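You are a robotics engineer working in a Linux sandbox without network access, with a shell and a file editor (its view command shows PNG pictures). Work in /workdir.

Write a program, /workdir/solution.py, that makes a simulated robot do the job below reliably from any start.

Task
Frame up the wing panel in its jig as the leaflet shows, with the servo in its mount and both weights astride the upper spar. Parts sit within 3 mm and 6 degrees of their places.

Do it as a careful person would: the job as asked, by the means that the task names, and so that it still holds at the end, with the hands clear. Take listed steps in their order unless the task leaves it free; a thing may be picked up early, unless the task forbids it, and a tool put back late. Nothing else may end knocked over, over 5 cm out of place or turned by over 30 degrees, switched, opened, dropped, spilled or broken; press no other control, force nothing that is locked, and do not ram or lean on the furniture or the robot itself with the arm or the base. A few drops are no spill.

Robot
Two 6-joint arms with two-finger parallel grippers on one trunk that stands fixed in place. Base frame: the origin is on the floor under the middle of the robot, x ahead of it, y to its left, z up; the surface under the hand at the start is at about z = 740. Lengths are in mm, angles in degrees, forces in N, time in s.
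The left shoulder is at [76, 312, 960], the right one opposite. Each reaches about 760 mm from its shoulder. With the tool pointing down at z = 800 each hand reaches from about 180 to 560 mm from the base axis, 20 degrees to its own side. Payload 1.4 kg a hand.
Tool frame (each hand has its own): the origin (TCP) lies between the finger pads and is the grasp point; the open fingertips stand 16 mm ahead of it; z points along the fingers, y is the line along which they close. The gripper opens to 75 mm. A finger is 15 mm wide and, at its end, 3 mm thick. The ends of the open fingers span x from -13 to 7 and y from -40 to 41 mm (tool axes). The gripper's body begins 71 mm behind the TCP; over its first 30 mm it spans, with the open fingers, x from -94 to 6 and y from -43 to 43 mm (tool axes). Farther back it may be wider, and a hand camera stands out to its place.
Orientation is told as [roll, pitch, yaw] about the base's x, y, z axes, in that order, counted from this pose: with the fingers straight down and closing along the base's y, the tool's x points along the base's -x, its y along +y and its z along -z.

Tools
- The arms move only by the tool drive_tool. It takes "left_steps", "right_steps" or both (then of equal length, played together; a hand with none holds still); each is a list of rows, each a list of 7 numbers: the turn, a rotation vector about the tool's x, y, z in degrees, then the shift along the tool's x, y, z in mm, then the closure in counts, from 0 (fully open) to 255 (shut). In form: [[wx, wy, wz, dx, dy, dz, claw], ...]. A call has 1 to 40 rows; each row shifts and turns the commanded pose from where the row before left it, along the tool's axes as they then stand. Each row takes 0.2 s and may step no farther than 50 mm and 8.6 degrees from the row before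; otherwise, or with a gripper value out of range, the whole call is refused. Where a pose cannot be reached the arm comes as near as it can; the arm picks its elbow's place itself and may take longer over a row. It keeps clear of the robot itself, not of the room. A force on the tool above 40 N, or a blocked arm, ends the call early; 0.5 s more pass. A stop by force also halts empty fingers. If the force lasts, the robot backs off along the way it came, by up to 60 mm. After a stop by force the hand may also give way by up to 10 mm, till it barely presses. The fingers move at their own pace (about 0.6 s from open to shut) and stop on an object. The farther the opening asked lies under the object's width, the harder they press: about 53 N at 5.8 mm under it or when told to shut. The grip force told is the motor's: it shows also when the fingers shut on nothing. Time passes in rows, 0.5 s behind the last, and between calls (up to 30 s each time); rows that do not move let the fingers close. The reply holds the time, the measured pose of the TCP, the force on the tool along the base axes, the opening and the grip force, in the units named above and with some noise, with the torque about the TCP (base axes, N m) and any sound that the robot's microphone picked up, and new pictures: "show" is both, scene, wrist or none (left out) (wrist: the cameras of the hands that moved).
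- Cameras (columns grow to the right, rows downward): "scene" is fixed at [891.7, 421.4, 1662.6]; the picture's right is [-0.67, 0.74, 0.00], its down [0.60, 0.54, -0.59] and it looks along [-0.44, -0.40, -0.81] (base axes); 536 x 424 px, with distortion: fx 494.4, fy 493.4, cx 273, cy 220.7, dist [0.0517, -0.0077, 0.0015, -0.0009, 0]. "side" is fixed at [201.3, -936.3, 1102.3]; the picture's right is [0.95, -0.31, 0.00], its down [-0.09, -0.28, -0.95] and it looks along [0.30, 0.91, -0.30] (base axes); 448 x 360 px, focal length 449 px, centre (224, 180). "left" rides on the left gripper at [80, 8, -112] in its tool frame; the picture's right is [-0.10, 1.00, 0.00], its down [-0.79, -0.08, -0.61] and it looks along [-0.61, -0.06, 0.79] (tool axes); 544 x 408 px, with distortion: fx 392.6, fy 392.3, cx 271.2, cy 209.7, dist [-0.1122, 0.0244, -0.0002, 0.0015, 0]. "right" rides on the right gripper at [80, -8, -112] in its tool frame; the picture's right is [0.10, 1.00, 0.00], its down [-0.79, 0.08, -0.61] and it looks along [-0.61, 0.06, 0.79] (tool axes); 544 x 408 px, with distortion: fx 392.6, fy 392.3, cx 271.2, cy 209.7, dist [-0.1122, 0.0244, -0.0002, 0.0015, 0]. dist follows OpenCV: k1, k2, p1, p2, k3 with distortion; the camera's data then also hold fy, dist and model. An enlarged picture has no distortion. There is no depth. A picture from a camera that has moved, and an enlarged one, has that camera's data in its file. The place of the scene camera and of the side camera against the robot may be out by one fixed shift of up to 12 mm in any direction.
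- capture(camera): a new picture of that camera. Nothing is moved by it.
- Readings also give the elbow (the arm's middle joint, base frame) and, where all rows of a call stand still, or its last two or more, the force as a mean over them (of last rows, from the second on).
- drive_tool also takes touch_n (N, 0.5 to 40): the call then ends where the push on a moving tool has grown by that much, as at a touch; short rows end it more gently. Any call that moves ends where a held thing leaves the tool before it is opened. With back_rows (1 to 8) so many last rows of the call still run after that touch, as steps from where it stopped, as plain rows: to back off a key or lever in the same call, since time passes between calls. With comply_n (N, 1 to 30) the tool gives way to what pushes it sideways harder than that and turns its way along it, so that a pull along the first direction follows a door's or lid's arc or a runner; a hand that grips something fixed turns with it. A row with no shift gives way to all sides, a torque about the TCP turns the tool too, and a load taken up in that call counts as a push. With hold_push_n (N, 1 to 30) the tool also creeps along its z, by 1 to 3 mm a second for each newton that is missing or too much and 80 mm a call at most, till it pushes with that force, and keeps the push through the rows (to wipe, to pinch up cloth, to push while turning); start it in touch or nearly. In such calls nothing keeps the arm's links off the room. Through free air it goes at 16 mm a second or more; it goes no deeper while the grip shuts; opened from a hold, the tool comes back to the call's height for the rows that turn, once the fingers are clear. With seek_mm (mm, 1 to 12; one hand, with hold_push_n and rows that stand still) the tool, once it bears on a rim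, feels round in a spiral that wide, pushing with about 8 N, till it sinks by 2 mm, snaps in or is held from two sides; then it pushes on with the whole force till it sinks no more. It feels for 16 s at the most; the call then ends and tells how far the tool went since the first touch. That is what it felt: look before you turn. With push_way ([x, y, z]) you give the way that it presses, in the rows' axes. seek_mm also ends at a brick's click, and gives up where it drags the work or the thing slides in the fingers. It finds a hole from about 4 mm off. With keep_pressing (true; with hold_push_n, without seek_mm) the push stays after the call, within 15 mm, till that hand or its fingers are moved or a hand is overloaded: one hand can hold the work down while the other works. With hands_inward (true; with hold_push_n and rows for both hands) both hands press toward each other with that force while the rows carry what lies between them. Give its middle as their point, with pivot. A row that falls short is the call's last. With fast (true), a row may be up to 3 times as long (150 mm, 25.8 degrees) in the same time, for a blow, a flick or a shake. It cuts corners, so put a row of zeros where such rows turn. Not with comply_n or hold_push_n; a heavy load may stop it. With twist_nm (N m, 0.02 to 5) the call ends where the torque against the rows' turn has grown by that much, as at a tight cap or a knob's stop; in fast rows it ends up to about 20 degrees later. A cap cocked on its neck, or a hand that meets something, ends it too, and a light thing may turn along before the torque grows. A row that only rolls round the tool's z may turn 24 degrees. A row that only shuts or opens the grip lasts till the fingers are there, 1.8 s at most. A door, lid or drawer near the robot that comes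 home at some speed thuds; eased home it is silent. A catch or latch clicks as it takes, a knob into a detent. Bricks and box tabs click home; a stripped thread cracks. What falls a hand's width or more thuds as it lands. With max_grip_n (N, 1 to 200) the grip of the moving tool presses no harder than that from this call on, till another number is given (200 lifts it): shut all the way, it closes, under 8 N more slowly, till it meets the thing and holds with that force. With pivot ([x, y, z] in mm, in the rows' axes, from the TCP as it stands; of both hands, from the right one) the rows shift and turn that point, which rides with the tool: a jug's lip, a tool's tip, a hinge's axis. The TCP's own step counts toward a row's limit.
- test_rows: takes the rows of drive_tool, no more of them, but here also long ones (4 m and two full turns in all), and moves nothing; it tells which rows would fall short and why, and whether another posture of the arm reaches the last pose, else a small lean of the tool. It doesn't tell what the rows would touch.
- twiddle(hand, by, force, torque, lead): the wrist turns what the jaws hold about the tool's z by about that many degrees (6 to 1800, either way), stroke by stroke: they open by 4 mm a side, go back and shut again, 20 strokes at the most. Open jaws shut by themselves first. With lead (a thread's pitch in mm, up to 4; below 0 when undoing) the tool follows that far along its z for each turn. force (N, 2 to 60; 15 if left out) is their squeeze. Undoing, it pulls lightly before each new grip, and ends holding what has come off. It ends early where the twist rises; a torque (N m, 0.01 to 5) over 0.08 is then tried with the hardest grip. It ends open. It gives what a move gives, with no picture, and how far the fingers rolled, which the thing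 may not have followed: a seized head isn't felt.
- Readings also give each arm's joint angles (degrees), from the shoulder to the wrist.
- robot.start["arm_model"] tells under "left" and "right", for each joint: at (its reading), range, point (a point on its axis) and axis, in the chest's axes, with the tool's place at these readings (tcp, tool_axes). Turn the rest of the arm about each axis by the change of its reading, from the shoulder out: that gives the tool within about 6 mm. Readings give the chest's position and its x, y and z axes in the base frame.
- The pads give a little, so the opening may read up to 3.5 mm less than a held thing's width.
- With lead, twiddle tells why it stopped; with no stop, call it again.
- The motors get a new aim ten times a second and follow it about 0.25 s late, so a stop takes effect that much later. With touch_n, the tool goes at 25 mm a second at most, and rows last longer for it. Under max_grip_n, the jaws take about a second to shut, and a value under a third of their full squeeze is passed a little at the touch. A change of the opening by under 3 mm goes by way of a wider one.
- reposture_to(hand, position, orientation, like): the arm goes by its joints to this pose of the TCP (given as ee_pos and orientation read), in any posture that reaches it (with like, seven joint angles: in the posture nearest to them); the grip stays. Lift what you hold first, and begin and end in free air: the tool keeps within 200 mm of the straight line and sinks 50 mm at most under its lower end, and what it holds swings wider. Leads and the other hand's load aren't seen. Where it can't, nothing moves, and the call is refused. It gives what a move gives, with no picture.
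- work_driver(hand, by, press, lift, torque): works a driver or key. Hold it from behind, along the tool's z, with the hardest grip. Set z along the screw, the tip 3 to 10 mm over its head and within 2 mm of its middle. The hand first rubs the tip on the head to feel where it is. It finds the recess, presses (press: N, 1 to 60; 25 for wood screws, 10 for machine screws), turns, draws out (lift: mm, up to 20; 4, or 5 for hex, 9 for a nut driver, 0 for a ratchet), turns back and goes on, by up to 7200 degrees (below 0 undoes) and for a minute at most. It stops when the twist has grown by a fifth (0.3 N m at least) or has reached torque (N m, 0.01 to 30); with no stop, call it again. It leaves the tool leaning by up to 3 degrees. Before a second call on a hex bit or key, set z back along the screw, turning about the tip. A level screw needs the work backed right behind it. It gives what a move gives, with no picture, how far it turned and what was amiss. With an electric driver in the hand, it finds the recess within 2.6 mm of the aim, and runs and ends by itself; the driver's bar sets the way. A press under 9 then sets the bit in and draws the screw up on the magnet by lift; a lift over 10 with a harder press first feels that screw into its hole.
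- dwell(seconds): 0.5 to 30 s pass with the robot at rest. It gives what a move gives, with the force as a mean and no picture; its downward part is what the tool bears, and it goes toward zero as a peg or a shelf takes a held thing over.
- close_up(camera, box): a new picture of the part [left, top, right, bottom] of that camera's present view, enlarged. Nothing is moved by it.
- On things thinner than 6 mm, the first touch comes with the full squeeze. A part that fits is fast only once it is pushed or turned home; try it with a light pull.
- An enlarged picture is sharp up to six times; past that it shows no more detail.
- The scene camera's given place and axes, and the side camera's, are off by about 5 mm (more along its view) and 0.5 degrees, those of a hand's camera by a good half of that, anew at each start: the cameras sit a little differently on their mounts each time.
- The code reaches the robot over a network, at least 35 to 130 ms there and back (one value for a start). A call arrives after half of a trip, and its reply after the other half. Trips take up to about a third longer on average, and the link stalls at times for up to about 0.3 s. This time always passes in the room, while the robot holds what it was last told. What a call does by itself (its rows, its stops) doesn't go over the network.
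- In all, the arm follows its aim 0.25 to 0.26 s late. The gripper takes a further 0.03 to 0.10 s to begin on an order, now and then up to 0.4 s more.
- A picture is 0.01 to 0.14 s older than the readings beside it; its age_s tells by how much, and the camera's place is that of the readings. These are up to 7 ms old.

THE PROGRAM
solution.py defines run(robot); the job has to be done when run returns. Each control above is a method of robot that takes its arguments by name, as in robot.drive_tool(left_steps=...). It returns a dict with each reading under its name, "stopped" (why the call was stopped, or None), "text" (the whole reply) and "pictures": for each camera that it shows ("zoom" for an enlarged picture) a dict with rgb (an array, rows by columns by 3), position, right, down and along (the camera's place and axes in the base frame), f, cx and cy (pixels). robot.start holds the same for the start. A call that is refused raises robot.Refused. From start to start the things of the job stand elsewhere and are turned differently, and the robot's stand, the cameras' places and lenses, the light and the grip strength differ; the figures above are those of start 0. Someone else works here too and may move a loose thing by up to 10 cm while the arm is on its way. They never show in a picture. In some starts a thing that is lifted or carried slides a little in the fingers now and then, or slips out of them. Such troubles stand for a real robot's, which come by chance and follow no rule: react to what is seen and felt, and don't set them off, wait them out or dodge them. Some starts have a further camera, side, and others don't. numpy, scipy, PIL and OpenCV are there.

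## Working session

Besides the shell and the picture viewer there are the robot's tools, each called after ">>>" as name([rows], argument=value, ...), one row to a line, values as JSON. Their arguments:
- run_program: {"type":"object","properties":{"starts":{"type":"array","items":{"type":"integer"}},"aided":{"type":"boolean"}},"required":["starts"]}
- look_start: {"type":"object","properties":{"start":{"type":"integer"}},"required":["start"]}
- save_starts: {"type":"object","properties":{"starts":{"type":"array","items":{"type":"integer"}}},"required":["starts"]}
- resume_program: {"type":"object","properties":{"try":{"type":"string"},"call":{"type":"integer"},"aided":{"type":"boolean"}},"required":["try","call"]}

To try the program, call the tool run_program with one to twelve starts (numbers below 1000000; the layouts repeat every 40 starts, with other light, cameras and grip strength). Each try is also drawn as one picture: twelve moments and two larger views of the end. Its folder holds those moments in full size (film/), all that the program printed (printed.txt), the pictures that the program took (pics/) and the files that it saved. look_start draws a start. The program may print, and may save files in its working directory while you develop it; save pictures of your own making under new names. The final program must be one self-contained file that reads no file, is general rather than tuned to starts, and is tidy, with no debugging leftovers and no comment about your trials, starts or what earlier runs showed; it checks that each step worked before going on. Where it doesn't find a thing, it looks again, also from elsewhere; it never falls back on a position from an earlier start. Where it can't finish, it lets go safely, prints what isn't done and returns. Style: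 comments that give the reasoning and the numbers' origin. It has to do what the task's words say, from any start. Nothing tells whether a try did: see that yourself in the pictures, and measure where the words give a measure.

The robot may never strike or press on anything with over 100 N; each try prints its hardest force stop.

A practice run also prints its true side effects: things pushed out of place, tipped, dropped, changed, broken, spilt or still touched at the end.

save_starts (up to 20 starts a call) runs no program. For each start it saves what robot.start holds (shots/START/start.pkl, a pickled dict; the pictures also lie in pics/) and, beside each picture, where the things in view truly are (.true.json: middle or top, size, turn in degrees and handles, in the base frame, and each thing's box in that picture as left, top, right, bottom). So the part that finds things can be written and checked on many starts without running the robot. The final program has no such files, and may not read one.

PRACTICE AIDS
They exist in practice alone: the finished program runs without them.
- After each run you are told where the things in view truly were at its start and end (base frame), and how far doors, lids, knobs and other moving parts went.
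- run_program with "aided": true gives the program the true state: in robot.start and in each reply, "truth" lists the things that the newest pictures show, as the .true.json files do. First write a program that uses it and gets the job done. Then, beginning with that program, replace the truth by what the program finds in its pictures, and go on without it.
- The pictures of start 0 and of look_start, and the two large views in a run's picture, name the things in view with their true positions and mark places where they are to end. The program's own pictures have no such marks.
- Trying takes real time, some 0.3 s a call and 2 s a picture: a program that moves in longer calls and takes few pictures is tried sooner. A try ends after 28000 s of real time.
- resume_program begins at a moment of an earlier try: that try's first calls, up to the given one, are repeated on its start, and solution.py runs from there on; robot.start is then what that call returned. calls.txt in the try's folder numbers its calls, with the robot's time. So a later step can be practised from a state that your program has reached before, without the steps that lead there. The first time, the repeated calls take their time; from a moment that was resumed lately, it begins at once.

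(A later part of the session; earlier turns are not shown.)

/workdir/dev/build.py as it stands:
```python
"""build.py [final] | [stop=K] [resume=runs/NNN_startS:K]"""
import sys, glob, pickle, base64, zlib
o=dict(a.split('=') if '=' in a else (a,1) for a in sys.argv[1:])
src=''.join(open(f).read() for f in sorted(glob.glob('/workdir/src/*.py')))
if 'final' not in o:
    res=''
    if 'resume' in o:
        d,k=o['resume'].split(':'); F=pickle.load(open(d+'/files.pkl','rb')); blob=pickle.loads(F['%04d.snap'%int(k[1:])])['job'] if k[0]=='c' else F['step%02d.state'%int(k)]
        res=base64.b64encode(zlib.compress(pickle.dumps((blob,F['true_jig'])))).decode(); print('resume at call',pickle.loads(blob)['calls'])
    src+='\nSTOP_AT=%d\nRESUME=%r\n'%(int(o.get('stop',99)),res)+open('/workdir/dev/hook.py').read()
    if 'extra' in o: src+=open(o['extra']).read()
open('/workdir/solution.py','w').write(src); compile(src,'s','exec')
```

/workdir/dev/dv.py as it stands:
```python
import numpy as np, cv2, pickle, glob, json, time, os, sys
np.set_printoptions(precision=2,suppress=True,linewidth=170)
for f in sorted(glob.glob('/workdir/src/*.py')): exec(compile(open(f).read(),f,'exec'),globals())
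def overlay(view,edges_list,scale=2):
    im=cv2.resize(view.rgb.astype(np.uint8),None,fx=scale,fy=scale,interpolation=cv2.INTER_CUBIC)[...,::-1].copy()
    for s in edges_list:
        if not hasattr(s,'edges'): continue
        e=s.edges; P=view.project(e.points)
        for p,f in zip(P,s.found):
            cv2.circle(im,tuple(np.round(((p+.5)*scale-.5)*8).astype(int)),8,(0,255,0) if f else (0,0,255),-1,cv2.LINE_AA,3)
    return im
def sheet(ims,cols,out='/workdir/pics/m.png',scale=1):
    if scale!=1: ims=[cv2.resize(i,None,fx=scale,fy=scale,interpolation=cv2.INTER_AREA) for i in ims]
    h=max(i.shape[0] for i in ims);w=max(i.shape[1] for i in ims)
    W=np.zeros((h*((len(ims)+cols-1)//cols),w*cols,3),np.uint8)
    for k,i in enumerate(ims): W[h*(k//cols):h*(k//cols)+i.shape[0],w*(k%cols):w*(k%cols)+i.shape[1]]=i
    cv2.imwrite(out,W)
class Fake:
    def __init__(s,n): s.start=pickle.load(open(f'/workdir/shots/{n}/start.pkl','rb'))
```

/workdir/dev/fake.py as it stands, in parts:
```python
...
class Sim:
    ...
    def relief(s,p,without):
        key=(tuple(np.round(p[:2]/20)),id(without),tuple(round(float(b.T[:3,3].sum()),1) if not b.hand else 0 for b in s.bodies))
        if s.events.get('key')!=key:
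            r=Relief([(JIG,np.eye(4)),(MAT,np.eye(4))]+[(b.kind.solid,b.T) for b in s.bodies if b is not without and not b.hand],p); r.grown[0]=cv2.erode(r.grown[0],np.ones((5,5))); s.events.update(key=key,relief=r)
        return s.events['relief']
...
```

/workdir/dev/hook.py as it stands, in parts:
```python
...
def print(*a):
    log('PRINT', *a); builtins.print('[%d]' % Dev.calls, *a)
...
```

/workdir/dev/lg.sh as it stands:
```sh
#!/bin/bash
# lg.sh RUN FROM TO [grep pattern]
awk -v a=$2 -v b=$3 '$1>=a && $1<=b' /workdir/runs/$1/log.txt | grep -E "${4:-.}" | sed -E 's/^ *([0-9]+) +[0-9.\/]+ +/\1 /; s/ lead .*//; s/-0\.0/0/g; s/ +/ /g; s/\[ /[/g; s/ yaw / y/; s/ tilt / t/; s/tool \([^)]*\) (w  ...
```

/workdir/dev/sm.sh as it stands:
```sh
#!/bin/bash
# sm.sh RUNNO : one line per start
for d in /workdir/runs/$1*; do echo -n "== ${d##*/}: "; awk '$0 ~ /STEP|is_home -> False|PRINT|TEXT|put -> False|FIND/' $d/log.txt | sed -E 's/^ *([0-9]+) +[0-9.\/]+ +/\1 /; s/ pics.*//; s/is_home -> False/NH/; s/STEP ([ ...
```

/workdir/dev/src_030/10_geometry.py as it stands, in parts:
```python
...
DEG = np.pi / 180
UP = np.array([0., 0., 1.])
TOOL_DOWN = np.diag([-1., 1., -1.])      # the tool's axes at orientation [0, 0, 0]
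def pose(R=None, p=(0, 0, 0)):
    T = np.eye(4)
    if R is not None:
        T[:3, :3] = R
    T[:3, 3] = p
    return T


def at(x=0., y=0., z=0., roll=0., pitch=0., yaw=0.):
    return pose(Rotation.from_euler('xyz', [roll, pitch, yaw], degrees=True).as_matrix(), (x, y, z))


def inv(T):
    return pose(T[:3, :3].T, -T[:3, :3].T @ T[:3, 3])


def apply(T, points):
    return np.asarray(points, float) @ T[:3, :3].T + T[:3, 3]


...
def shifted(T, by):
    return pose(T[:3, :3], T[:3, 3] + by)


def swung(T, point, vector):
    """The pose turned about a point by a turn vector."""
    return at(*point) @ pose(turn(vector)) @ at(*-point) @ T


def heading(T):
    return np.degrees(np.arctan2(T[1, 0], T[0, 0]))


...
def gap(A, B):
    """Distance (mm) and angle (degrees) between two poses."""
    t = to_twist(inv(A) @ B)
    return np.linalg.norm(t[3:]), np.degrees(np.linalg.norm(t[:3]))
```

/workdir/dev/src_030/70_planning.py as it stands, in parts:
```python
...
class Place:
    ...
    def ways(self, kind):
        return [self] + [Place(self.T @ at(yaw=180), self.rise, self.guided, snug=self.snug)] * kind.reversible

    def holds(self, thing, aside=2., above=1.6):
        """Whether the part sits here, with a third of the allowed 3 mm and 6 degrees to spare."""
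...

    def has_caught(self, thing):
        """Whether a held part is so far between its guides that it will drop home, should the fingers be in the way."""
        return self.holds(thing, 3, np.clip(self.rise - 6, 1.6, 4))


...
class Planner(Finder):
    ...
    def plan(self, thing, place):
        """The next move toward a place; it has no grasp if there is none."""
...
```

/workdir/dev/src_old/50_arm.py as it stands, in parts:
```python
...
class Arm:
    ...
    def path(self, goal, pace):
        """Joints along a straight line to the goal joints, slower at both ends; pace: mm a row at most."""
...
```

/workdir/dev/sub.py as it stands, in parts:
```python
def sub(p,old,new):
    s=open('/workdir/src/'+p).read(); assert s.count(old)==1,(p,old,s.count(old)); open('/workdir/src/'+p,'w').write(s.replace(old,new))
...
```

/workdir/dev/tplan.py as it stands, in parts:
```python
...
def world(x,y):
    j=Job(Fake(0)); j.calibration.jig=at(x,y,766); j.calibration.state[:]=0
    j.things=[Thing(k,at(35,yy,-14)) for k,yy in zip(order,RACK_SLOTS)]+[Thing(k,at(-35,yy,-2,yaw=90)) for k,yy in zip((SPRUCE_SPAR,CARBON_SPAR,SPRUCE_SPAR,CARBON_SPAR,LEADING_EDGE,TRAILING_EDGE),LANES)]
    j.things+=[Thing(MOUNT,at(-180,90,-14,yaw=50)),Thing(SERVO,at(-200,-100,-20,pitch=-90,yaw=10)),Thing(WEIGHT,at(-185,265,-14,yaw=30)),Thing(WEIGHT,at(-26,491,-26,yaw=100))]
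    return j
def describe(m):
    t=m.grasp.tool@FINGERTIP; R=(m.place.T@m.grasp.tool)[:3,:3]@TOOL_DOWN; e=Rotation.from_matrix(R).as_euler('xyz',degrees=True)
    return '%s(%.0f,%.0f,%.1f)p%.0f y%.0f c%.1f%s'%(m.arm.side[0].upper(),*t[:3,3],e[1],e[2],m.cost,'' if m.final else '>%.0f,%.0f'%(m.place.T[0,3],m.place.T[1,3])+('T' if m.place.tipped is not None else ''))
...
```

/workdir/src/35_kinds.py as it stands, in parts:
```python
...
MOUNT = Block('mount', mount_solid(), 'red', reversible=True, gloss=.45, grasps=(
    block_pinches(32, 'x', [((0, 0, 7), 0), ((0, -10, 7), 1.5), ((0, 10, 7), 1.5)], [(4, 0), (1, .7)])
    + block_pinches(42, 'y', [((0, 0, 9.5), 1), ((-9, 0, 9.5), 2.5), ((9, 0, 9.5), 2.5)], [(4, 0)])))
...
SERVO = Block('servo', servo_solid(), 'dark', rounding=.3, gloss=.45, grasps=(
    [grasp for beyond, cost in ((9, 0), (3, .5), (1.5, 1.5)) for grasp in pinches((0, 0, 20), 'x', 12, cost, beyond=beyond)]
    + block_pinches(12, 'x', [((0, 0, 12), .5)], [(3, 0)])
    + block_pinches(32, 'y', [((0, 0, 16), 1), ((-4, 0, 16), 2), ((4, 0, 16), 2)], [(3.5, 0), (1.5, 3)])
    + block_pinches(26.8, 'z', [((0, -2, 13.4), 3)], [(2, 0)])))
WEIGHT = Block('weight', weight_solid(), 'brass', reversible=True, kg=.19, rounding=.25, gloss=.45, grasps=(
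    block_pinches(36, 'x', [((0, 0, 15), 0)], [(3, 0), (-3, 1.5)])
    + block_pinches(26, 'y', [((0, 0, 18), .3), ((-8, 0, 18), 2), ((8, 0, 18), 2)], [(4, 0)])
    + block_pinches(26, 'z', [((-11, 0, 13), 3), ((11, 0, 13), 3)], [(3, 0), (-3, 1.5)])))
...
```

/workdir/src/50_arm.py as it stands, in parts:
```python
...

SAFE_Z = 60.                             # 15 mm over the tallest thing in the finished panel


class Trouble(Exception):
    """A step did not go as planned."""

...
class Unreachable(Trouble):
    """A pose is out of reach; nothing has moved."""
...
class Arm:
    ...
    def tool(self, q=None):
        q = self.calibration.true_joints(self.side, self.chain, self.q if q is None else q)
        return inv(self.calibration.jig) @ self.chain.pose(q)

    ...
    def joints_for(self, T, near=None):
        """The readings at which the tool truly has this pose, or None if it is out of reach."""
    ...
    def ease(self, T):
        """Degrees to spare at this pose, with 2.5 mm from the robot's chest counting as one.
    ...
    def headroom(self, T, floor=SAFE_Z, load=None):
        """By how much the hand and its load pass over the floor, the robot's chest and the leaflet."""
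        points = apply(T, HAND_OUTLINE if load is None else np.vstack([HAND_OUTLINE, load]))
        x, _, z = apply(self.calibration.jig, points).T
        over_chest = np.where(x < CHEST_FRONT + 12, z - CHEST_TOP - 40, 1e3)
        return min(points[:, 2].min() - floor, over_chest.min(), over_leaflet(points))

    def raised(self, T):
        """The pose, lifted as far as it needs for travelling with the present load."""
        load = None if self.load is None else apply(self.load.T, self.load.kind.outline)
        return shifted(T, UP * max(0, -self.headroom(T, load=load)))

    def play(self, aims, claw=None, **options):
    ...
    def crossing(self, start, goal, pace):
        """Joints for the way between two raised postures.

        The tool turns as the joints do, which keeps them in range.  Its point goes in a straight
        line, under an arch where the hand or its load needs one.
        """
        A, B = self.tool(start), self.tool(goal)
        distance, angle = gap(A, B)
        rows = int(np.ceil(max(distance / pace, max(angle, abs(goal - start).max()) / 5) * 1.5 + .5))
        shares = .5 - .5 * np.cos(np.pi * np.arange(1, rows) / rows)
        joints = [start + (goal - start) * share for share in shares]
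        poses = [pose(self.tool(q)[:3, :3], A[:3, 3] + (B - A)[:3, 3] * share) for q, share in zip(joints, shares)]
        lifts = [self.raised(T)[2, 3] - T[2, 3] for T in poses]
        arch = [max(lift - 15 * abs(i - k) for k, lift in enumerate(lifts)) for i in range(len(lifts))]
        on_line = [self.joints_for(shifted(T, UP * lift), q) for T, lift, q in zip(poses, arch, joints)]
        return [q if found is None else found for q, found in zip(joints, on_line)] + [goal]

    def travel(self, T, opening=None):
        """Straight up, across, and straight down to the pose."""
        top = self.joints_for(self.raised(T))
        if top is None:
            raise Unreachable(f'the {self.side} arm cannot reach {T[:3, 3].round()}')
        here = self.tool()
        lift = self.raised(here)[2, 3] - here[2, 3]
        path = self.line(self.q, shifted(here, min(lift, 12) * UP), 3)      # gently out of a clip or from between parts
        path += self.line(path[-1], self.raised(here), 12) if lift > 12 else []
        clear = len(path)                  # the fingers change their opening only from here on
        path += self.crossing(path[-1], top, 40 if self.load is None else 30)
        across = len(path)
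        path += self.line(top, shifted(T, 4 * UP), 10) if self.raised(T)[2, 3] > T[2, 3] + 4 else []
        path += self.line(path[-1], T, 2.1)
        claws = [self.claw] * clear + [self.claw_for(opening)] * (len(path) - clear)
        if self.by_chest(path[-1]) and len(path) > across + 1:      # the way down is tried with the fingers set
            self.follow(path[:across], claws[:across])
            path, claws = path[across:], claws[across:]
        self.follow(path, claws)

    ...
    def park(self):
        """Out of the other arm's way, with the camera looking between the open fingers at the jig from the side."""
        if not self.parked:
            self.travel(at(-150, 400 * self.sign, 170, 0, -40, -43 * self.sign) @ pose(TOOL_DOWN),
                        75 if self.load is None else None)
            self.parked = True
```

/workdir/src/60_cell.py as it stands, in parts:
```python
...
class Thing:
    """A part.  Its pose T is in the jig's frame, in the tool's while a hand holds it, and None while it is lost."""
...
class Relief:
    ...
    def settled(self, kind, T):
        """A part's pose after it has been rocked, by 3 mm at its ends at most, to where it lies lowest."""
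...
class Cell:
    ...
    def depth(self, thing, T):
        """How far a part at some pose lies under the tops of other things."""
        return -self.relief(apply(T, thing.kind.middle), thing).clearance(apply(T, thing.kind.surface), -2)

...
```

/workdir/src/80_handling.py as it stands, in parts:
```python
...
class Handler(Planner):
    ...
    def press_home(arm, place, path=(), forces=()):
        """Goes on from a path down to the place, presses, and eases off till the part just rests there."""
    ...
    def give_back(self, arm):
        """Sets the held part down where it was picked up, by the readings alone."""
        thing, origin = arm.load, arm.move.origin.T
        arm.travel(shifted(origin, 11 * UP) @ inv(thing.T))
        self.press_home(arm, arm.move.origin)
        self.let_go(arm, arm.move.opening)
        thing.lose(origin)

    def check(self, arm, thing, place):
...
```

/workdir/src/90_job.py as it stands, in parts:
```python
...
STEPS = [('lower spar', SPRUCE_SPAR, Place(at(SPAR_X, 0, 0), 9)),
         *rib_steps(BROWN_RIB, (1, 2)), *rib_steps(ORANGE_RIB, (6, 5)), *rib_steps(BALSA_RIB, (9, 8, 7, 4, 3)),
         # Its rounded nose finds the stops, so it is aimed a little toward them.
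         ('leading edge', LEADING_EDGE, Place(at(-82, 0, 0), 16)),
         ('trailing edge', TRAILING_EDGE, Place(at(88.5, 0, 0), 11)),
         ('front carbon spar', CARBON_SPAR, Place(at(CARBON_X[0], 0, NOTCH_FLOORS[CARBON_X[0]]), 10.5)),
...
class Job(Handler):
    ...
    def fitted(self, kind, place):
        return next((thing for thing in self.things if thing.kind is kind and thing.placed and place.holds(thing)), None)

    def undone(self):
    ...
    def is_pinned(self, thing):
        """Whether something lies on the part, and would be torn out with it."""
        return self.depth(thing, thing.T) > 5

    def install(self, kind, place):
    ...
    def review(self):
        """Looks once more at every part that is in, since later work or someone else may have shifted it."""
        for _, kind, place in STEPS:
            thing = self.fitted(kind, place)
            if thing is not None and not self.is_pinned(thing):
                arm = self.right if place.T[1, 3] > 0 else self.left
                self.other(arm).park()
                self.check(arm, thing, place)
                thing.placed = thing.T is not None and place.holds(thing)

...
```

```bash
cd /workdir; cp -r src dev/src_033; cat > /tmp/e.py <<'E'
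exec(open('/workdir/dev/sub.py').read())
f='src/50_arm.py'
sub(f,'''finished panel

''','''finished panel
# x, y, z and yaw of the idle hand, best first.  The later ones serve where the jig stands close to the robot.
PARKING = (-150, 400, 170, 43), (-110, 400, 170, 45), (-70, 380, 150, 48), (-150, 370, 170, 35)

''')
sub(f,'''    def raised(self, T):
        """The pose, lifted as far as it needs for travelling with the present load."""
        load = None if self.load is None else apply(self.load.T, self.load.kind.outline)
        return shifted(T, UP * max(0, -self.headroom(T, load=load)))
''','''    def lift(self, T):
        """How far the pose must be lifted for travelling with the present load."""
        load = None if self.load is None else apply(self.load.T, self.load.kind.outline)
        return max(0, -self.headroom(T, load=load))

    def raised(self, T):
        """The pose at the height of travel.  The wrist bends less far up there, so the tool may have to lean out."""
        outward = T[:3, 3] - apply(inv(self.calibration.jig), self.chain.points[0])
        axis = np.cross(outward, UP) / np.linalg.norm(outward[:2])
        for lean in range(0, 31, 3):
            leaning = swung(T, T[:3, 3], axis * lean * DEG)
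            leaning = shifted(leaning, self.lift(leaning) * UP)
            if self.joints_for(leaning) is not None:
                return leaning
        raise Unreachable(f'the {self.side} arm cannot reach {T[:3, 3].round()}')
''')
sub(f,"lifts = [self.raised(T)[2, 3] - T[2, 3] for T in poses]","lifts = [self.lift(T) for T in poses]")
sub(f,'''        top = self.joints_for(self.raised(T))
        if top is None:
            raise Unreachable(f'the {self.side} arm cannot reach {T[:3, 3].round()}')
        here = self.tool()
        lift = self.raised(here)[2, 3] - here[2, 3]
''','''        top, here = self.joints_for(self.raised(T)), self.tool()
        lift = self.lift(here)
''')
sub(f,"if self.raised(T)[2, 3] > T[2, 3] + 4 else []","if self.lift(T) > 4 else []")
sub(f,'''            self.travel(at(-150, 400 * self.sign, 170, 0, -40, -43 * self.sign) @ pose(TOOL_DOWN),
                        75 if self.load is None else None)
''','''            poses = [at(x, y * self.sign, z, 0, -40, -yaw * self.sign) @ pose(TOOL_DOWN) for x, y, z, yaw in PARKING]
            self.travel(max(poses, key=lambda T: min(self.ease(T), 5)), 75 if self.load is None else None)
''')
f='src/70_planning.py'
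sub(f,'''    def has_caught(self, thing):''','''    def still_holds(self, thing):
        """For a second look at a part that was in; two looks differ by up to 0.5 mm."""
        return self.holds(thing, 2.5, 2.)

    def has_caught(self, thing):''')
f='src/90_job.py'
sub(f,'''        return next((thing for thing in self.things if thing.kind is kind and thing.placed and place.holds(thing)), None)
''','''        return next((t for t in self.things if t.kind is kind and t.placed and place.still_holds(t)), None)
''')
sub(f,'''        """Whether something lies on the part, and would be torn out with it."""
        return self.depth(thing, thing.T) > 5
''','''        """Whether something lies on the part, and would be torn out with it.  Servo and weights are on top of all."""
        return thing.kind not in (SERVO, WEIGHT) and self.depth(thing, thing.T) > 5
''')
sub(f,"thing.placed = thing.T is not None and place.holds(thing)","thing.placed = thing.T is not None and place.still_holds(thing)")
E
python3 /tmp/e.py; cat dev/sub.py; dev/lg.sh 033_start30 490 502; dev/lg.sh 033_start29 716 729;  python3 dev/tplan.py "[(367,-110),(367,-10),(367,-160)]"
```

```text
def sub(p,old,new):
    s=open('/workdir/src/'+p).read(); assert s.count(old)==1,(p,old,s.count(old)); open('/workdir/src/'+p,'w').write(s.replace(old,new))
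def between(p,a,b,new):
    s=open('/workdir/src/'+p).read(); i=s.index(a); j=s.index(b,i) if b else len(s); open('/workdir/src/'+p,'w').write(s[:i]+new+s[j:])
490 play l 3 tool (-25.8 -124.6 40.4|0.5 -40.2 -90.9) w 53.1 F [0.8 -0.9 0. ] 
490 put -> T
491 play l 8 tool (-25.9 -124.0 68.5|0.1 -40.0 -90.6) w 53.1 F [-0.7 -0.3 0.4] 
491 CHECK
492 look r 0.92 553 [0. -0.1 -0.1]
492 locate r weight T 0.98 85 [83|73] (-25.2 -133.2 17.9|0.4 -0.2 -0.4) 
492 REVIEW
492 CHECK
493 look r 0.74 276 [-0. -0. -0.2]
493 locate r leading edge T 0.94 167 [139|157] (-83.0 2.9 1.5|-0.9 -3.2 -0.7) 
494 play l 33 tool (-133.6 6.0 143.9|-0.1 -10.2 -0.5) w 0.0 F [1.4 -1.1 -0.6] 
495 look l 0.96 549 [0.5 0.7 -0.8]
495 locate l leading edge T 0.98 130 [128|136] (-81.8 0.5 0.2|0.0 0.1 -0.1) 
495 CHECK
496 look r 0.97 612 [0. 0.1 -0. ]
496 locate r trailing edge T 0.98 88 [86|81] (88.4 0 0.0|0 -0.7 0.0) 
496 CHECK
497 look r 0.80 367 [0. -0. -0.]
497 locate r carbon spar T 0.71 144 [84|84] (-55.5 -0.4 16.9|0 -0.1 0) 
497 CHECK
498 look r 0.90 447 [0. -0. -0.]
498 locate r carbon spar T 0.81 102 [78|69] (31.4 -0.2 13.4|0 -0.2 0.0) 
498 CHECK
499 look r 0.86 299 [-0. -0. -0.]
499 locate r servo T 0.75 53 [35|29] (4.7 -18.4 5.7|0.0 -1.1 -0.9) 
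500 play l 39 tool (-150.7 399.2 168.3|-0.8 -40.0 -42.5) w 75.0 F [0.8 0.1 0.6] 
500 CHECK
501 look l 0.95 645 [-0.4 -0.4 0. ]
501 locate l weight T 0.97 73 [71|69] (-24.9 95.4 17.9|-0.1 0.2 1.0) 
501 CHECK
502 look r 0.91 575 [0. -0. -0.]
502 locate r weight T 0.93 81 [75|79] (-25.4 -133.3 17.8|0.3 0.0 0.4) 
502 WITHDRAW
502 PRINT The panel is framed up.
716 look r 0.84 504 [-0. -0. -0.]
716 locate r weight T 0.95 82 [78|75] (-24.2 -135.1 17.8|0.5 0.0 0.2) 
717 play l 22 tool (-70.5 -99.7 111.3|0.2 -29.3 -34.9) w 0.0 F [-0.2 -0.2 -0.2] 
718 look l 0.92 354 [0.5 0.5 -0.2]
718 locate l weight T 0.99 82 [81|76] (-24.7 -134.9 18.2|-0.1 -0.1 0.1) 
718 REVIEW
718 CHECK
719 look r 0.73 286 [-0. 0. -0.1]
719 locate r leading edge T 0.94 155 [145|160] (-82.0 0.5 0.2|0.0 0.7 0.0) 
719 CHECK
720 look r 0.98 606 [-0. -0. 0.]
720 locate r trailing edge T 0.99 81 [80|79] (88.4 0 0.0|0 -0.4 0.1) 
720 CHECK
721 look r 0.78 354 [-0. -0. -0.]
721 locate r carbon spar T 0.64 132 [58|56] (-55.4 -0.2 17.1|0 0.0 0.3) 
721 CHECK
722 look r 0.94 453 [0. -0. 0.]
722 locate r carbon spar T 0.73 75 [47|44] (31.7 0 13.6|0 -0.1 0.2) 
722 CHECK
723 look r 0.84 280 [-0. -0. 0.]
723 locate r servo T 0.73 43 [27|14] (5.0 -19.6 5.6|-0.2 -0.7 -0.3) 
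724 play l 29 tool (-149.6 400.9 170.5|0.5 -39.7 -43.4) w 74.9 F [1.2 -0.9 -0.3] 
724 CHECK
725 look l 0.94 627 [-0.3 -0.6 -0.4]
725 locate l weight T 1.00 72 [72|72] (-25.6 94.7 17.9|0.1 0.2 1.6) 
725 CHECK
726 look r 0.93 576 [-0. -0. 0.]
726 locate r weight T 0.96 82 [79|75] (-23.9 -135.0 17.8|0.6 0.0 0.5) 
728 play r 49 tool (-45.9 -121.3 129.3|0.1 -10.0 -34.9) w 0.0 F [0.2 -1. -0.4] 
729 look r 0.95 404 [-0.8 0.4 0.9]
729 locate r weight T 0.99 86 [85|82] (-24.6 -134.9 18.1|0.3 0.3 -0.1) 
729 STEP 18 weight by the tip pics 318
729 PRINT the weight is out of place under other parts
729 WITHDRAW
(367, -110) 24 s lower spa:R(0,-19,3.0)p0 y90 c1.7 | brown 1:L(-28,0,20.0)p0 y0 c7.5 | brown 2:L(-28,0,14.0)p0 y0 c0.7 | orange 6:L(-12,0,14.0)p-30 y0 c2.4 | orange 5:L(-28,0,14.0)p-15 y0 c1.3 | balsa 9:R(-28,0,20.0)p-15 y0 c8.4 | balsa 8:L(-28,0,14.0)p0 y0 c0.9>0,76 R(-28,0,14.0)p0 y0 c0.8 | balsa 7:L(-12,0,14.0)p-45 y0 c4.5 | balsa 4:L(-28,0,14.0)p0 y0 c1.2 | balsa 3:L(-28,0,14.0)p0 y0 c0.9 | leading e:R(0,-57,1.2)p0 y-90 c10.2 | trailing :R(0,-19,-4.5)p0 y-90 c3.0 | front car:R(0,-19,-2.8)p-15 y90 c1.1 | rear carb:R(0,-19,-2.8)p-15 y90 c1.1 | upper spa:R(0,-19,-2.8)p-15 y90 c1.0 | servo mou:FAIL | servo:FAIL | weight by:L(7,0,14.2)p20 y0 c6.9>-150,135 R(-1,0,14.1)p10 y0 c2.0 | weight by:L(-0,-2,12.5)p-35 y-90 c7.2
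(367, -10) 28 s lower spa:R(0,-19,3.0)p0 y90 c1.8 | brown 1:L(-28,0,20.0)p0 y0 c7.5 | brown 2:L(-28,0,14.0)p0 y0 c0.7 | orange 6:L(-28,0,14.0)p0 y0 c0.9 | orange 5:L(-28,0,14.0)p0 y0 c0.8 | balsa 9:L(-12,0,23.0)p-30 y0 c10.3 | balsa 8:L(-28,0,14.0)p-15 y0 c1.5 | balsa 7:L(-28,0,14.0)p-15 y0 c1.3 | balsa 4:L(-28,0,14.0)p0 y0 c0.7 | balsa 3:L(-28,0,14.0)p0 y0 c0.7 | leading e:R(0,-57,-2.8)p15 y-90 c3.0>-14,-38 R(0,-19,2.9)p-15 y90 c5.6 | trailing :R(0,-57,-0.3)p15 y-90 c5.8 | front car:R(0,-19,-2.8)p-15 y90 c1.1 | rear carb:R(0,-19,-2.8)p-15 y90 c1.2 | upper spa:R(0,-19,-2.8)p-15 y90 c1.1 | servo mou:FAIL | servo:FAIL | weight by:L(7,0,14.2)p20 y0 c8.9 | weight by:L(-0,-1,12.2)p-20 y-90 c2.0
(367, -160) 21 s lower spa:R(0,-19,3.0)p0 y90 c1.7 | brown 1:L(-28,0,20.0)p0 y0 c7.6 | brown 2:L(-28,0,14.0)p0 y0 c0.9 | orange 6:R(-28,0,14.0)p-15 y0 c1.5 | orange 5:L(-12,0,14.0)p-30 y0 c2.4 | balsa 9:R(-28,0,20.0)p-15 y0 c8.0 | balsa 8:L(-28,0,14.0)p-15 y0 c1.3>0,76 R(-28,0,14.0)p0 y0 c0.8 | balsa 7:L(-28,0,14.0)p-15 y0 c1.3>0,76 R(-28,0,14.0)p0 y0 c0.8 | balsa 4:L(-28,0,14.0)p-15 y0 c1.5 | balsa 3:L(-28,0,14.0)p-15 y0 c1.3 | leading e:R(0,-57,2.9)p-15 y-90 c7.6 | trailing :R(0,-19,-4.5)p0 y-90 c2.5 | front car:R(0,-19,-2.8)p-15 y90 c1.1 | rear carb:R(0,-19,-2.8)p-15 y90 c1.0 | upper spa:R(0,-19,-2.8)p-15 y90 c1.0 | servo mou:FAIL | servo:FAIL | weight by:L(5,0,14.9)p40 y180 c9.3 | weight by:L(0,0,14.0)p-5 y0 c4.1>-150,-15 R(-1,0,14.1)p10 y0 c1.7Traceback (most recent call last):
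  File "/tmp/e.py", line 3, in <module>
    sub(f,'''finished panel
    ~~~^^^^^^^^^^^^^^^^^^^^
    
    
    ...<3 lines>...
    
    
    ''')
    ^^^^
  File "<string>", line 2, in sub
FileNotFoundError: [Errno 2] No such file or directory: '/workdir/src/src/50_arm.py'
```

```bash
cd /workdir; sed -i "s#f='src/#f='#" /tmp/e.py; python3 /tmp/e.py; cat dev/why2.py; for r in "23 360 378" "28 460 472" "29 534 545"; do set -- $r; echo == $1; dev/lg.sh 033_start$1 $2 $3 "identify|locate|PRINT|PLAN"; done
```

```text
import sys; sys.path.insert(0,'/workdir/dev')
from tplan import *
import warnings; warnings.simplefilter('ignore')
def why(x,y,kind,T):
    j=world(x,y); j.things=j.things[:15]; th=Thing(kind,T); j.things.append(th); th.T=T=j.relief(T[:3,3],th).settled(kind,T)
    s=Station(j.relief(T[:3,3],th),kind,Place(T,11,False)); seen=set()
    for g in [g for g in kind.grasps if s.upright(g)]:
        tool=T@g.tool; e=Rotation.from_matrix(tool[:3,:3]@TOOL_DOWN).as_euler('xyz',degrees=True); B=j.calibration.jig@tool
        if chest_gap(B)<-12: continue
        qs=[a.joints_for(tool) for a in j.arms]
        if all(q is None for q in qs): continue
        key=(g.width,tuple(e.round()),s.room(g)[0]<99)
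        if key in seen: continue
        seen.add(key)
        print('w',g.width,e.round(),'tip',(g.tool@FINGERTIP)[:3,3].round(1),'gap %.0f'%chest_gap(B),'room',s.room(g),[None if q is None else ('%.0f'%a.chain.ease(q),q.round()) for a,q in zip(j.arms,qs)],['%.1f'%s.ease(a,g) for a in j.arms])
    print(j.left.chain.low,j.left.chain.high)
why(*eval(sys.argv[1]))
== 23
362 identify weight margin T 1 10 1.00 146 (-105.5 379.4 -13.9|0.2 -0.1 162.1) 
369 identify weight margin T 1 7 1.00 165 (-123.5 437.3 -13.9|-0.2 0.0 117.2) 
369 PLAN mount right tip [0. 0.3 6.1] from (-85.5 247.7 6.6|-0.1 -20.1 101.0) to (5.0 -25.5 30.6|0.0 -20.0 90.0) cost 4.5 final T open 48 37
374 locate r mount False 0.00 0 [-0|-0] (-86.7 254.1 -14.0|0.1 -0.1 11.0) 
374 PRINT the mount is not where it was
377 locate r mount False 0.00 0 [-0|-0] (-86.7 254.1 -14.0|0.1 -0.1 11.0) 
== 28
461 locate r servo T 0.86 76 [64|44] (4.0 -18.1 5.2|0.7 -0.6 0.2) 
461 PLAN weight left tip [-0.7 0. 14.1] from (-176.8 127.8 15.7|-0.2 -9.8 -62.4) to (-28.6 95.0 47.6|0.0 -10.0 0) cost 1.5 final T open 42 42
466 locate l weight False 0.00 0 [-0|-78] (-175.3 124.7 -13.9|0.2 -0.2 117.5) 
466 PRINT the weight is not where it was
469 locate l weight False 0.00 0 [-0|-0] (-175.3 124.7 -13.9|0.2 -0.2 117.5) 
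== 29
534 identify weight margin T 1 10 1.00 134 (-193.5 375.3 -14.0|0.1 -0.2 -2.2) 
534 PLAN mount right tip [0. 0.4 6.1] from (-161.1 135.1 6.0|0 -25.0 147.7) to (5.0 -26.7 30.0|0.0 -25.0 90.0) cost 7.3 final T open 48 37
540 locate r mount False 0.02 2 [-36|-54] (-167.6 139.3 -14.0|0 0 57.7) 
540 PRINT the mount is not where it was
544 locate r mount False 0.01 1 [-18|-18] (-167.6 139.3 -14.0|0 0 57.7) 
```

```bash
cd /workdir; for r in "23 376 392" "28 470 484" "29 545 560"; do set -- $r; echo == $1; dev/lg.sh 033_start$1 $2 $3 "identify|PRINT|PLAN"; done; cat > dev/t8.py <<'E'
import sys; sys.path.insert(0,'/workdir/dev')
from tplan import *
def trial(x,y,kind,T):
    j=world(x,y); j.things=j.things[:15]
    for (name,k,place) in STEPS[:15]:
        th=next(t for t in j.things if t.kind is k and not t.placed); th.T=place.T; th.placed=True
    if kind is SERVO: th=Thing(MOUNT,STEPS[15][2].T); th.placed=True; j.things.append(th)
    th=Thing(kind,T); j.things.append(th); th.T=j.relief(T[:3,3],th).settled(kind,T); place=next(p for _,k,p in STEPS if k is kind); o=[]
    for k in range(4):
        m=j.plan(th,place)
        if m.grasp is None: o.append('FAIL'); break
        m.final=any(gap(m.place.T,w.T)[0]<.1 for w in place.ways(kind)); o.append(describe(m)); th.T=m.place.T if m.place.tipped is None else m.place.tipped
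        if m.final: break
    print((x,y),kind.name,T[:3,3],round(heading(T)),' '.join(o))
for a in eval(sys.argv[1]): trial(*a)
E
python3 dev/t8.py "[(367,-110,MOUNT,at(-194+d,260,-14,yaw=2+e)) for d,e in ((0,0),(-2,3),(-2,-3))]+[(367,-110,MOUNT,at(-191+d,41,-14,yaw=-74+e)) for d,e in ((0,0),(-2,3),(-2,-3))]"
```

```text
== 23
384 identify mount margin T 1 8 0.99 240 (-73.8 321.2 -13.9|0.1 0.1 9.7) 
384 PLAN mount left tip [-0. -0.5 6.1] from (-75.3 329.9 5.3|-0.1 -29.9 -80.2) to (5.0 -10.2 29.2|0.0 -30.0 -90.0) cost 8.6 final T open 48 37
== 28
473 identify weight margin T 1 7 1.00 172 (-133.7 58.7 -13.9|0.2 0.1 119.7) 
473 PLAN weight left tip [-0. -0.5 12. ] from (-136.9 57.0 13.6|-0.1 -9.8 29.7) to (-25.0 98.7 45.5|0.0 -10.0 -90.0) cost 1.2 final T open 52 52
== 29
548 identify mount margin T 1 7 0.94 215 (-150.6 86.8 -13.9|-0.1 0.2 48.1) 
548 PLAN mount right tip [0. 0.3 6.1] from (-145.8 82.5 6.7|0.2 -19.9 138.0) to (5.0 -25.5 30.6|0.0 -20.0 90.0) cost 5.5 final T open 48 37
(367, -110) mount [-194.  260.  -14.] 2 L(8,0,5.6)p10 y-45 c5.9>-150,135 R(-0,-10,6.1)p20 y90 c11.3
(367, -110) mount [-196.  260.  -14.] 5 L(8,0,5.6)p10 y-45 c6.2>-150,135 R(-0,-10,6.1)p20 y90 c11.3
(367, -110) mount [-196.  260.  -14.] -1 L(8,0,5.6)p10 y-45 c6.0>-150,135 R(-0,-10,6.1)p20 y90 c11.3
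(367, -110) mount [-191.   41.  -14.] -74 L(-0,10,6.0)p15 y0 c6.1>-150,45 R(0,0,6.0)p0 y90 c7.1
(367, -110) mount [-193.   41.  -14.] -71 L(-0,10,6.0)p15 y0 c7.1>-150,45 R(0,0,6.0)p0 y90 c7.1
(367, -110) mount [-193.   41.  -14.] -77 R(-0,10,6.0)p10 y0 c5.9>-150,45 R(0,0,6.0)p0 y90 c7.1
```

```bash
cd /workdir; (timeout 560 python3 dev/fake.py 367 -110 name=0 mount=-194,260,-14,0,0,2 servo=-130,230,-14,0,0,40 weight=-120,430,-14,0,0,30 >/tmp/f0.txt 2>&1 &) ; timeout 560 python3 dev/fake.py 367 -110 name=1 mount=-191,41,-14,0,0,-74 servo=-130,170,-14,0,0,-20 weight=-150,300,-14,0,0,70 >/tmp/f1.txt 2>&1; sleep 10; dev/sm.sh fake; tail -3 /tmp/f0.txt /tmp/f1.txt
```

```text
== fake0: 21 S0;40 S1;56 TEXT SIM fingers hit;57 TEXT SIM fingers hit;58 S2;74 S3;95 S4;112 S5;130 TEXT SIM fingers hit;131 TEXT SIM fingers hit;132 S6;170 S7;192 TEXT SIM fingers hit;195 S8;211 S9;227 S10;246 TEXT SIM fingers hit;247 TEXT SIM fingers hit;248 S11;274 S12;291 S13;310 S14;328 S15;328 FIND;335 FIND;339 FIND;342 FIND;390 S16;414 S17;439 S18;489 The panel is framed up.;
== fake1: 21 S0;40 S1;56 TEXT SIM fingers hit;57 TEXT SIM fingers hit;58 S2;74 S3;95 S4;112 S5;130 TEXT SIM fingers hit;131 TEXT SIM fingers hit;132 S6;170 S7;192 TEXT SIM fingers hit;195 S8;211 S9;227 S10;246 TEXT SIM fingers hit;247 TEXT SIM fingers hit;248 S11;274 S12;291 S13;310 S14;327 S15;327 FIND;332 FIND;344 no hand can look at [-220.    0.  -14.];344 no hand can look at [-220.  150.  -14.];344 no hand can look at [-220. -150.  -14.];344 no hand can look at [-220.  300.  -14.];344 no hand can look at [-220. -300.  -14.];344 no hand can look at [-220.  450.  -14.];356 FIND;378 FIND;393 no hand can look at [-220.    0.  -14.];393 no hand can look at [-220.  150.  -14.];393 no hand can look at [-220. -150.  -14.];393 no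 hand can look at [-220.  300.  -14.];393 no hand can look at [-220. -300.  -14.];393 no hand can look at [-220.  450.  -14.];455 no hand can look at [-220.  -70.  -14.];455 no hand can look at [-220.   80.  -14.];455 no hand can look at [-220. -220.  -14.];455 no hand can look at [-220.  230.  -14.];455 no hand can look at [-220. -370.  -14.];455 no hand can look at [-220.  380.  -14.];540 S16;560 S17;569 TEXT SIM fingers hit;571 TEXT SIM fingers hit;572 TEXT SIM load scrapes;572 TEXT SIM fingers hit;581 NH;584 NH;590 NH;590 the left arm cannot reach [-19.  95.  62.];592 the left arm cannot reach [-19.  95.  84.];596 the left arm was held up;596 the left arm cannot reach [-19.  95.  84.];600 the left arm was held up;600 the left arm cannot reach [-19.  95.  84.];602 the left arm was held up;602 the left arm cannot reach [-19.  95.  84.];606 the left arm was held up;606 the left arm cannot reach [-19.  95.  84.];610 the left arm was held up;610 the weight would not go in;616 S17;616 the left arm cannot reach [-19.  95.  84.];618 the left arm was held up;618 the left arm cannot reach [-19.  95.  84.];622 the left arm was held up;622 the left arm cannot reach [-19.  95.  84.];626 the left arm was held up;626 the left arm cannot reach [-19.  95.  84.];628 the left arm was held up;628 the left arm cannot reach [-19.  95.  84.];632 the left arm was held up;632 the left arm cannot reach [-19.  95.  84.];636 the left arm was held up;636 the weight would not go in;642 S17;642 the left arm cannot reach [-19.  95.  84.];646 the left arm was held up;646 the left arm cannot reach [-19.  95.  84.];648 the left arm was held up;648 the left arm cannot reach [-19.  95.  84.];652 the left arm was held up;652 the left arm cannot reach [-19.  95.  84.];656 the left arm was held up;656 the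 left arm cannot reach [-19.  95.  84.];660 the left arm was held up;660 the left arm cannot reach [-19.  95.  84.];662 the left arm was held up;662 the weight would not go in;668 S17;668 the left arm cannot reach [-19.  95.  84.];672 the left arm was held up;672 the left arm cannot reach [-19.  95.  84.];676 the left arm was held up;676 the left arm cannot reach [-19.  95.  84.];680 the left arm was held up;680 the left arm cannot reach [-19.  95.  84.];682 the left arm was held up;682 the left arm cannot reach [-19.  95.  84.];686 the left arm was held up;686 the left arm cannot reach [-19.  95.  84.];690 the left arm was held up;690 the weight would not go in;700 the left arm was held up;702 the left arm was held up;706 the left arm was held up;710 the left arm was held up;712 the left arm was held up;712 NOT DONE;
tail: option used in invalid context -- 3
```

```bash
cd /workdir; dev/lg.sh fake1 560 602 | cut -c1-200; dev/lg.sh fake1 332 400 "leads|identify|FIND|find" | cut -c1-250
```

```text
560 look l 0.99 241 [-0. 0. 0.]
560 locate l servo T 0.90 70 [62|42] (4.8 -19.0 5.8|-0.3 -0.1 -0.7) TRUE [5. -19. 19.1] y0 t0 off [0.2 -0.1 -0.1]
560 STEP 17 weight by the root pics 250
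560 PLAN weight left tip [0. 0. 14.] from (-147.1 310.4 16.0|-0.1 0.1 12.2) to (-26.5 95.0 48.0|0.0 0.0 0.0) cost 2.1 final T open 42 42
560 PICK
561 play r 35 tool (-110.1 -400.0 170.0|0.0 -40.0 45.0) w 75.0 F [0 0 0] 
562 look r 0.97 674 [-0.3 0.2 0.2]
563 test no row falls short
564 play l 30 tool (-147.3 310.5 75.8|-0.1 0.1 12.2) w 41.9 F [0 0 0] 
565 test no row falls short
566 play l 6 tool (-147.1 310.3 38.0|-0.1 0.1 12.3) w 41.9 F [0 0 0] 
567 look l jig False 1.00 47 [0. 0. 0.]
567 locate l weight T 0.79 26 [19|19] (-146.8 310.9 -12.2|0.5 -0.3 12.2) TRUE [-145.7 310.6 -1. ] y-168 t0 off [1.1 -0.1 -1.8]
568 test no row falls short
569 TEXT SIM fingers hit
569 play l 9 tool (-148.4 310.2 17.7|0.5 -0.3 12.2) w 41.9 F [0 0 0] 
570 look l jig False 0.00 0 [0. 0. 0.]
570 locate l weight False 0.00 0 [-0|-0] (-146.8 310.9 -12.2|0.5 -0.3 12.2) TRUE [-145.7 310.6 -1. ] y-168 t0 off [1.1 -0.1 -1.8]
571 TEXT SIM fingers hit
571 play l 3 tool (-148.4 310.2 17.7|0.5 -0.3 12.2) w 24.7 F [0 0 0] 
571 PUT
572 TEXT SIM load scrapes
572 TEXT SIM fingers hit
572 play l 35 w 24.7 F [0 0 0] held (-25.1 95.2 41.0|0.0 0.0 0)
573 play l 3 w 24.7 F [0 0 0] held (-25.1 95.2 41.0|0.0 0.0 0)
574 look l 0.97 342 [0. 0. -0.]
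574 load own T 0.62 34 (-27.4 95.0 38.5|0.9 -3.3 0.0) slid [-0.9 -3.3 -0. 3.1 -0.4 2.4] TRUE [-24.1 89.4 52.1] y88 t0 off [4. -5.4 0.6]
575 look r 0.96 237 [0.1 -0. -0.1]
575 load side False 0.38 30 [-64|-19] (-27.4 95.0 38.5|0.9 -3.3 0.0) slid [0. 0. 0.] TRUE [-24.1 89.4 52.1] y88 t0 off [4. -5.4 0.6]
575 LINE_UP
576 play l 6 w 24.7 F [0 0 0] held (-25.0 95.1 30.9|0.0 0.0 0)
577 play l 3 w 24.7 F [0 0 0] held (-25.0 95.1 30.9|0.0 0.0 0)
578 look l 0.98 372 [-0.1 0.1 0. ]
578 load own T 0.81 42 (-25.1 95.6 31.0|0.5 0.0 -0.2) slid [-1.4 -0. 0.1 -0. -0.2 0. ] TRUE [-21. 89.7 44.4] y88 t4 off [4.1 -5.8 0.4]
579 play l 15 w 24.7 F [0 0 0] held (-25.3 95.8 27.7|0.5 0.0 -0.2)
579 IS_HOME
580 look l 0.96 320 [0. -0. 0.]
580 load own T 0.83 43 (-21.2 95.7 28.5|0.5 -14.9 0.1) slid [-1.3 -14.9 -0.1 0.3 -0.3 -1. ] TRUE [-21.2 89.8 41.1] y88 t4 off [3.3 -5.7 0.1]
581 look r 0.98 210 [0.1 -0. 0. ]
581 load side False 0.34 24 [-60|-23] (-21.2 95.7 28.5|0.5 -14.9 0.1) slid [0. -0. 0.] TRUE [-21.2 89.8 41.1] y88 t4 off [3.3 -5.7 0.1]
581 is_home -> False
581 NUDGE
582 play l 26 w 24.7 F [0 0 0] held (-21.5 95.9 28.3|0.5 -14.9 0.1)
582 IS_HOME
583 look l 0.97 310 [0. 0. -0.1]
583 load own T 0.82 42 (-21.0 95.8 28.1|0.2 -15.5 0) slid [-1. -0.6 -0.1 -0.3 -0.4 0.2] TRUE [-21.4 90.1 40.9] y88 t4 off [3.1 -5.6 0.3]
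584 look r 0.98 211 [0. -0. -0.]
584 load side False 0.29 19 [-59|-28] (-21.0 95.8 28.1|0.2 -15.5 0) slid [0. 0. 0.] TRUE [-21.4 90.1 40.9] y88 t4 off [3.1 -5.6 0.3]
584 is_home -> False
584 LINE_UP
585 play l 8 w 24.7 F [0 0 0] held (-24.9 95.0 31.0|0.0 0 0)
586 play l 3 w 24.7 F [0 0 0] held (-24.9 95.0 31.0|0.0 0 0)
587 look l 0.86 285 [-0. 0.1 0.1]
587 load own False 0.47 24 (-24.9 95.1 31.2|-1.0 0 0.2) slid [0. 0. 0. -0. 0. -0.] TRUE [-21.9 89.5 43.6] y89 t19 off [3. -5.8 -0.6]
588 play l 15 w 24.7 F [0 0 0] held (-25.0 95.2 31.1|-1.0 0 0.2)
588 IS_HOME
589 look l 0.91 283 [-0. -0. -0.]
589 load own T 0.73 30 (-19.1 95.1 22.9|-0.2 -7.2 -0.4) slid [-0.9 -7.2 0.4 -6.2 -0.2 6.2] TRUE [-22. 89.5 43.5] y89 t19 off [-1.2 -5.6 7.8]
590 look r 0.98 199 [0. -0. 0.]
590 load side False 0.23 14 [-50|-34] (-19.1 95.1 22.9|-0.2 -7.2 -0.4) slid [0. 0. -0.] TRUE [-22. 89.5 43.5] y89 t19 off [-1.2 -5.6 7.8]
590 is_home -> False
590 NUDGE
590 PRINT the left arm cannot reach [-19. 95. 62.]
590 RECOVER
591 play l 9 w 24.7 F [0 0 0] held (-17.8 93.7 63.2|-2.4 -9.3 -0.1)
592 play l 3 w 24.7 F [0 0 0] held (-17.8 93.7 63.2|-2.4 -9.3 -0.1)
592 PUT
592 PRINT the left arm cannot reach [-19. 95. 84.]
592 RECOVER
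593 play l 1 w 24.7 F [0 0 0] held (-17.8 93.7 63.3|-2.4 -9.3 -0.1)
594 play l 3 w 24.7 F [0 0 0] held (-17.8 93.7 63.3|-2.4 -9.3 -0.1)
594 GIVE_BACK
595 play l 33 w 24.7 F [0 0 0] held (-146.6 310.7 8.7|0.5 -0.3 12.2)
596 play l 3 w 24.7 F [0 0 0] held (-146.6 310.7 8.7|0.5 -0.3 12.2)
596 PRINT the left arm was held up
596 PUT
596 PRINT the left arm cannot reach [-19. 95. 84.]
596 RECOVER
597 play l 11 w 24.7 F [0 0 0] held (-149.8 311.6 54.0|0.9 0.6 12.2)
598 play l 3 w 24.7 F [0 0 0] held (-149.8 311.6 54.0|0.9 0.6 12.2)
598 miss 7.1 F 0.0
598 GIVE_BACK
599 play l 12 w 24.7 F [0 0 0] held (-150.3 311.8 8.7|0.9 0.6 12.2)
600 play l 3 w 24.7 F [0 0 0] held (-150.4 311.8 8.7|0.9 0.6 12.2)
600 PRINT the left arm was held up
600 PUT
600 PRINT the left arm cannot reach [-19. 95. 84.]
600 RECOVER
601 play l 11 w 24.7 F [0 0 0] held (-153.9 312.8 48.9|1.4 1.5 12.2)
602 play l 3 w 24.7 F [0 0 0] held (-153.9 312.8 48.9|1.4 1.5 12.2)
602 PRINT the left arm was held up
602 PUT
602 PRINT the left arm cannot reach [-19. 95. 84.]
602 RECOVER
332 identify mount margin False 1 10 0.92 159 (-190.9 40.9 -13.9|0.1 0.2 106.0) TRUE [-191. 41. -8.5] y-74 t0 off [-0.1 0.1 -0.1]
332 find -> T
332 FIND
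334 leads [('brass', [-158.0, 303.0], 945, 65), ('dark', [-128.0, 161.0], 63, 15), ('brass', [-158.0, 303.0], 951, 65), ('dark', [-129.0, 161.0], 72, 16)]
336 leads [('brass', [-158.0, 303.0], 945, 65), ('dark', [-128.0, 161.0], 63, 15), ('brass', [-158.0, 303.0], 951, 65), ('dark', [-129.0, 161.0], 72, 16), ('brass', [-147.0, 308.0], 2062, 62
338 leads [('brass', [-158.0, 303.0], 945, 65), ('dark', [-128.0, 161.0], 63, 15), ('brass', [-158.0, 303.0], 951, 65), ('dark', [-129.0, 161.0], 72, 16), ('brass', [-147.0, 308.0], 2062, 62
340 leads [('brass', [-158.0, 303.0], 945, 65), ('dark', [-128.0, 161.0], 63, 15), ('brass', [-158.0, 303.0], 951, 65), ('dark', [-129.0, 161.0], 72, 16), ('brass', [-147.0, 308.0], 2062, 62
344 leads [('brass', [-158.0, 303.0], 945, 65), ('dark', [-128.0, 161.0], 63, 15), ('brass', [-158.0, 303.0], 951, 65), ('dark', [-129.0, 161.0], 72, 16), ('brass', [-147.0, 308.0], 2062, 62
348 leads [('brass', [-158.0, 303.0], 945, 65), ('dark', [-128.0, 161.0], 63, 15), ('brass', [-158.0, 303.0], 951, 65), ('dark', [-129.0, 161.0], 72, 16), ('brass', [-147.0, 308.0], 2062, 62
350 leads [('brass', [-158.0, 303.0], 945, 65), ('dark', [-128.0, 161.0], 63, 15), ('brass', [-158.0, 303.0], 951, 65), ('dark', [-129.0, 161.0], 72, 16), ('brass', [-147.0, 308.0], 2062, 62
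352 leads [('brass', [-158.0, 303.0], 945, 65), ('dark', [-128.0, 161.0], 63, 15), ('brass', [-158.0, 303.0], 951, 65), ('dark', [-129.0, 161.0], 72, 16), ('brass', [-147.0, 308.0], 2062, 62
354 leads [('brass', [-158.0, 303.0], 945, 65), ('dark', [-128.0, 161.0], 63, 15), ('brass', [-158.0, 303.0], 951, 65), ('dark', [-129.0, 161.0], 72, 16), ('brass', [-147.0, 308.0], 2062, 62
356 identify servo margin T 1 10 0.94 223 (-129.9 170.0 -14.0|0.2 -0.1 -19.8) TRUE [-130. 170. -0.6] y-20 t0 off [-0. 0. -0.]
356 find -> T
356 FIND
362 identify weight margin False 1 9 0.75 98 (-145.9 310.8 -13.9|0.2 0.2 11.9) TRUE [-145.7 310.6 -1. ] y-168 t0 off [0.1 -0.2 -0.1]
366 identify weight margin False 2 16 0.79 121 (-145.6 310.5 -14.0|-0.1 0.0 12.3) TRUE [-145.7 310.6 -1. ] y-168 t0 off [-0.1 0. -0. ]
371 identify weight margin False 3 26 0.78 120 (-145.7 310.7 -14.0|-0.1 0.1 12.2) TRUE [-145.7 310.6 -1. ] y-168 t0 off [-0. -0.1 -0. ]
378 identify weight margin False 4 36 0.78 120 (-145.7 310.7 -14.0|-0.1 0.1 12.2) TRUE [-145.7 310.6 -1. ] y-168 t0 off [-0. -0.1 -0. ]
378 find -> T
378 FIND
380 leads [('brass', [-154.0, 288.0], 424, 27)]
382 leads [('brass', [-154.0, 288.0], 424, 27), ('brass', [-152.0, 289.0], 376, 29)]
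385 leads [('brass', [-154.0, 288.0], 424, 27), ('brass', [-152.0, 289.0], 376, 29)]
389 leads [('brass', [-154.0, 288.0], 424, 27), ('brass', [-152.0, 289.0], 376, 29)]
393 leads [('brass', [-154.0, 288.0], 424, 27), ('brass', [-152.0, 289.0], 376, 29)]
397 leads [('brass', [-154.0, 288.0], 424, 27), ('brass', [-152.0, 289.0], 376, 29)]
399 leads [('brass', [-154.0, 288.0], 424, 27), ('brass', [-152.0, 289.0], 376, 29)]
```

```bash
cd /workdir; cat > /tmp/e.py <<'E'
exec(open('/workdir/dev/sub.py').read())
sub('80_handling.py','''        thing, origin = arm.load, arm.move.origin.T
        arm.travel(shifted(origin, 11 * UP) @ inv(thing.T))
        self.press_home(arm, arm.move.origin)
''','''        thing, origin = arm.load, arm.move.origin.T
        if isinstance(thing.kind, Block):  # a false sighting in the fingers may be what went wrong
            thing.T = inv(arm.move.grasp.tool)
        arm.travel(shifted(origin, 25 * UP) @ inv(thing.T))
        self.press_home(arm, arm.move.origin)
''')
E
python3 /tmp/e.py; python3 dev/build.py
```

```text
(no output)
```

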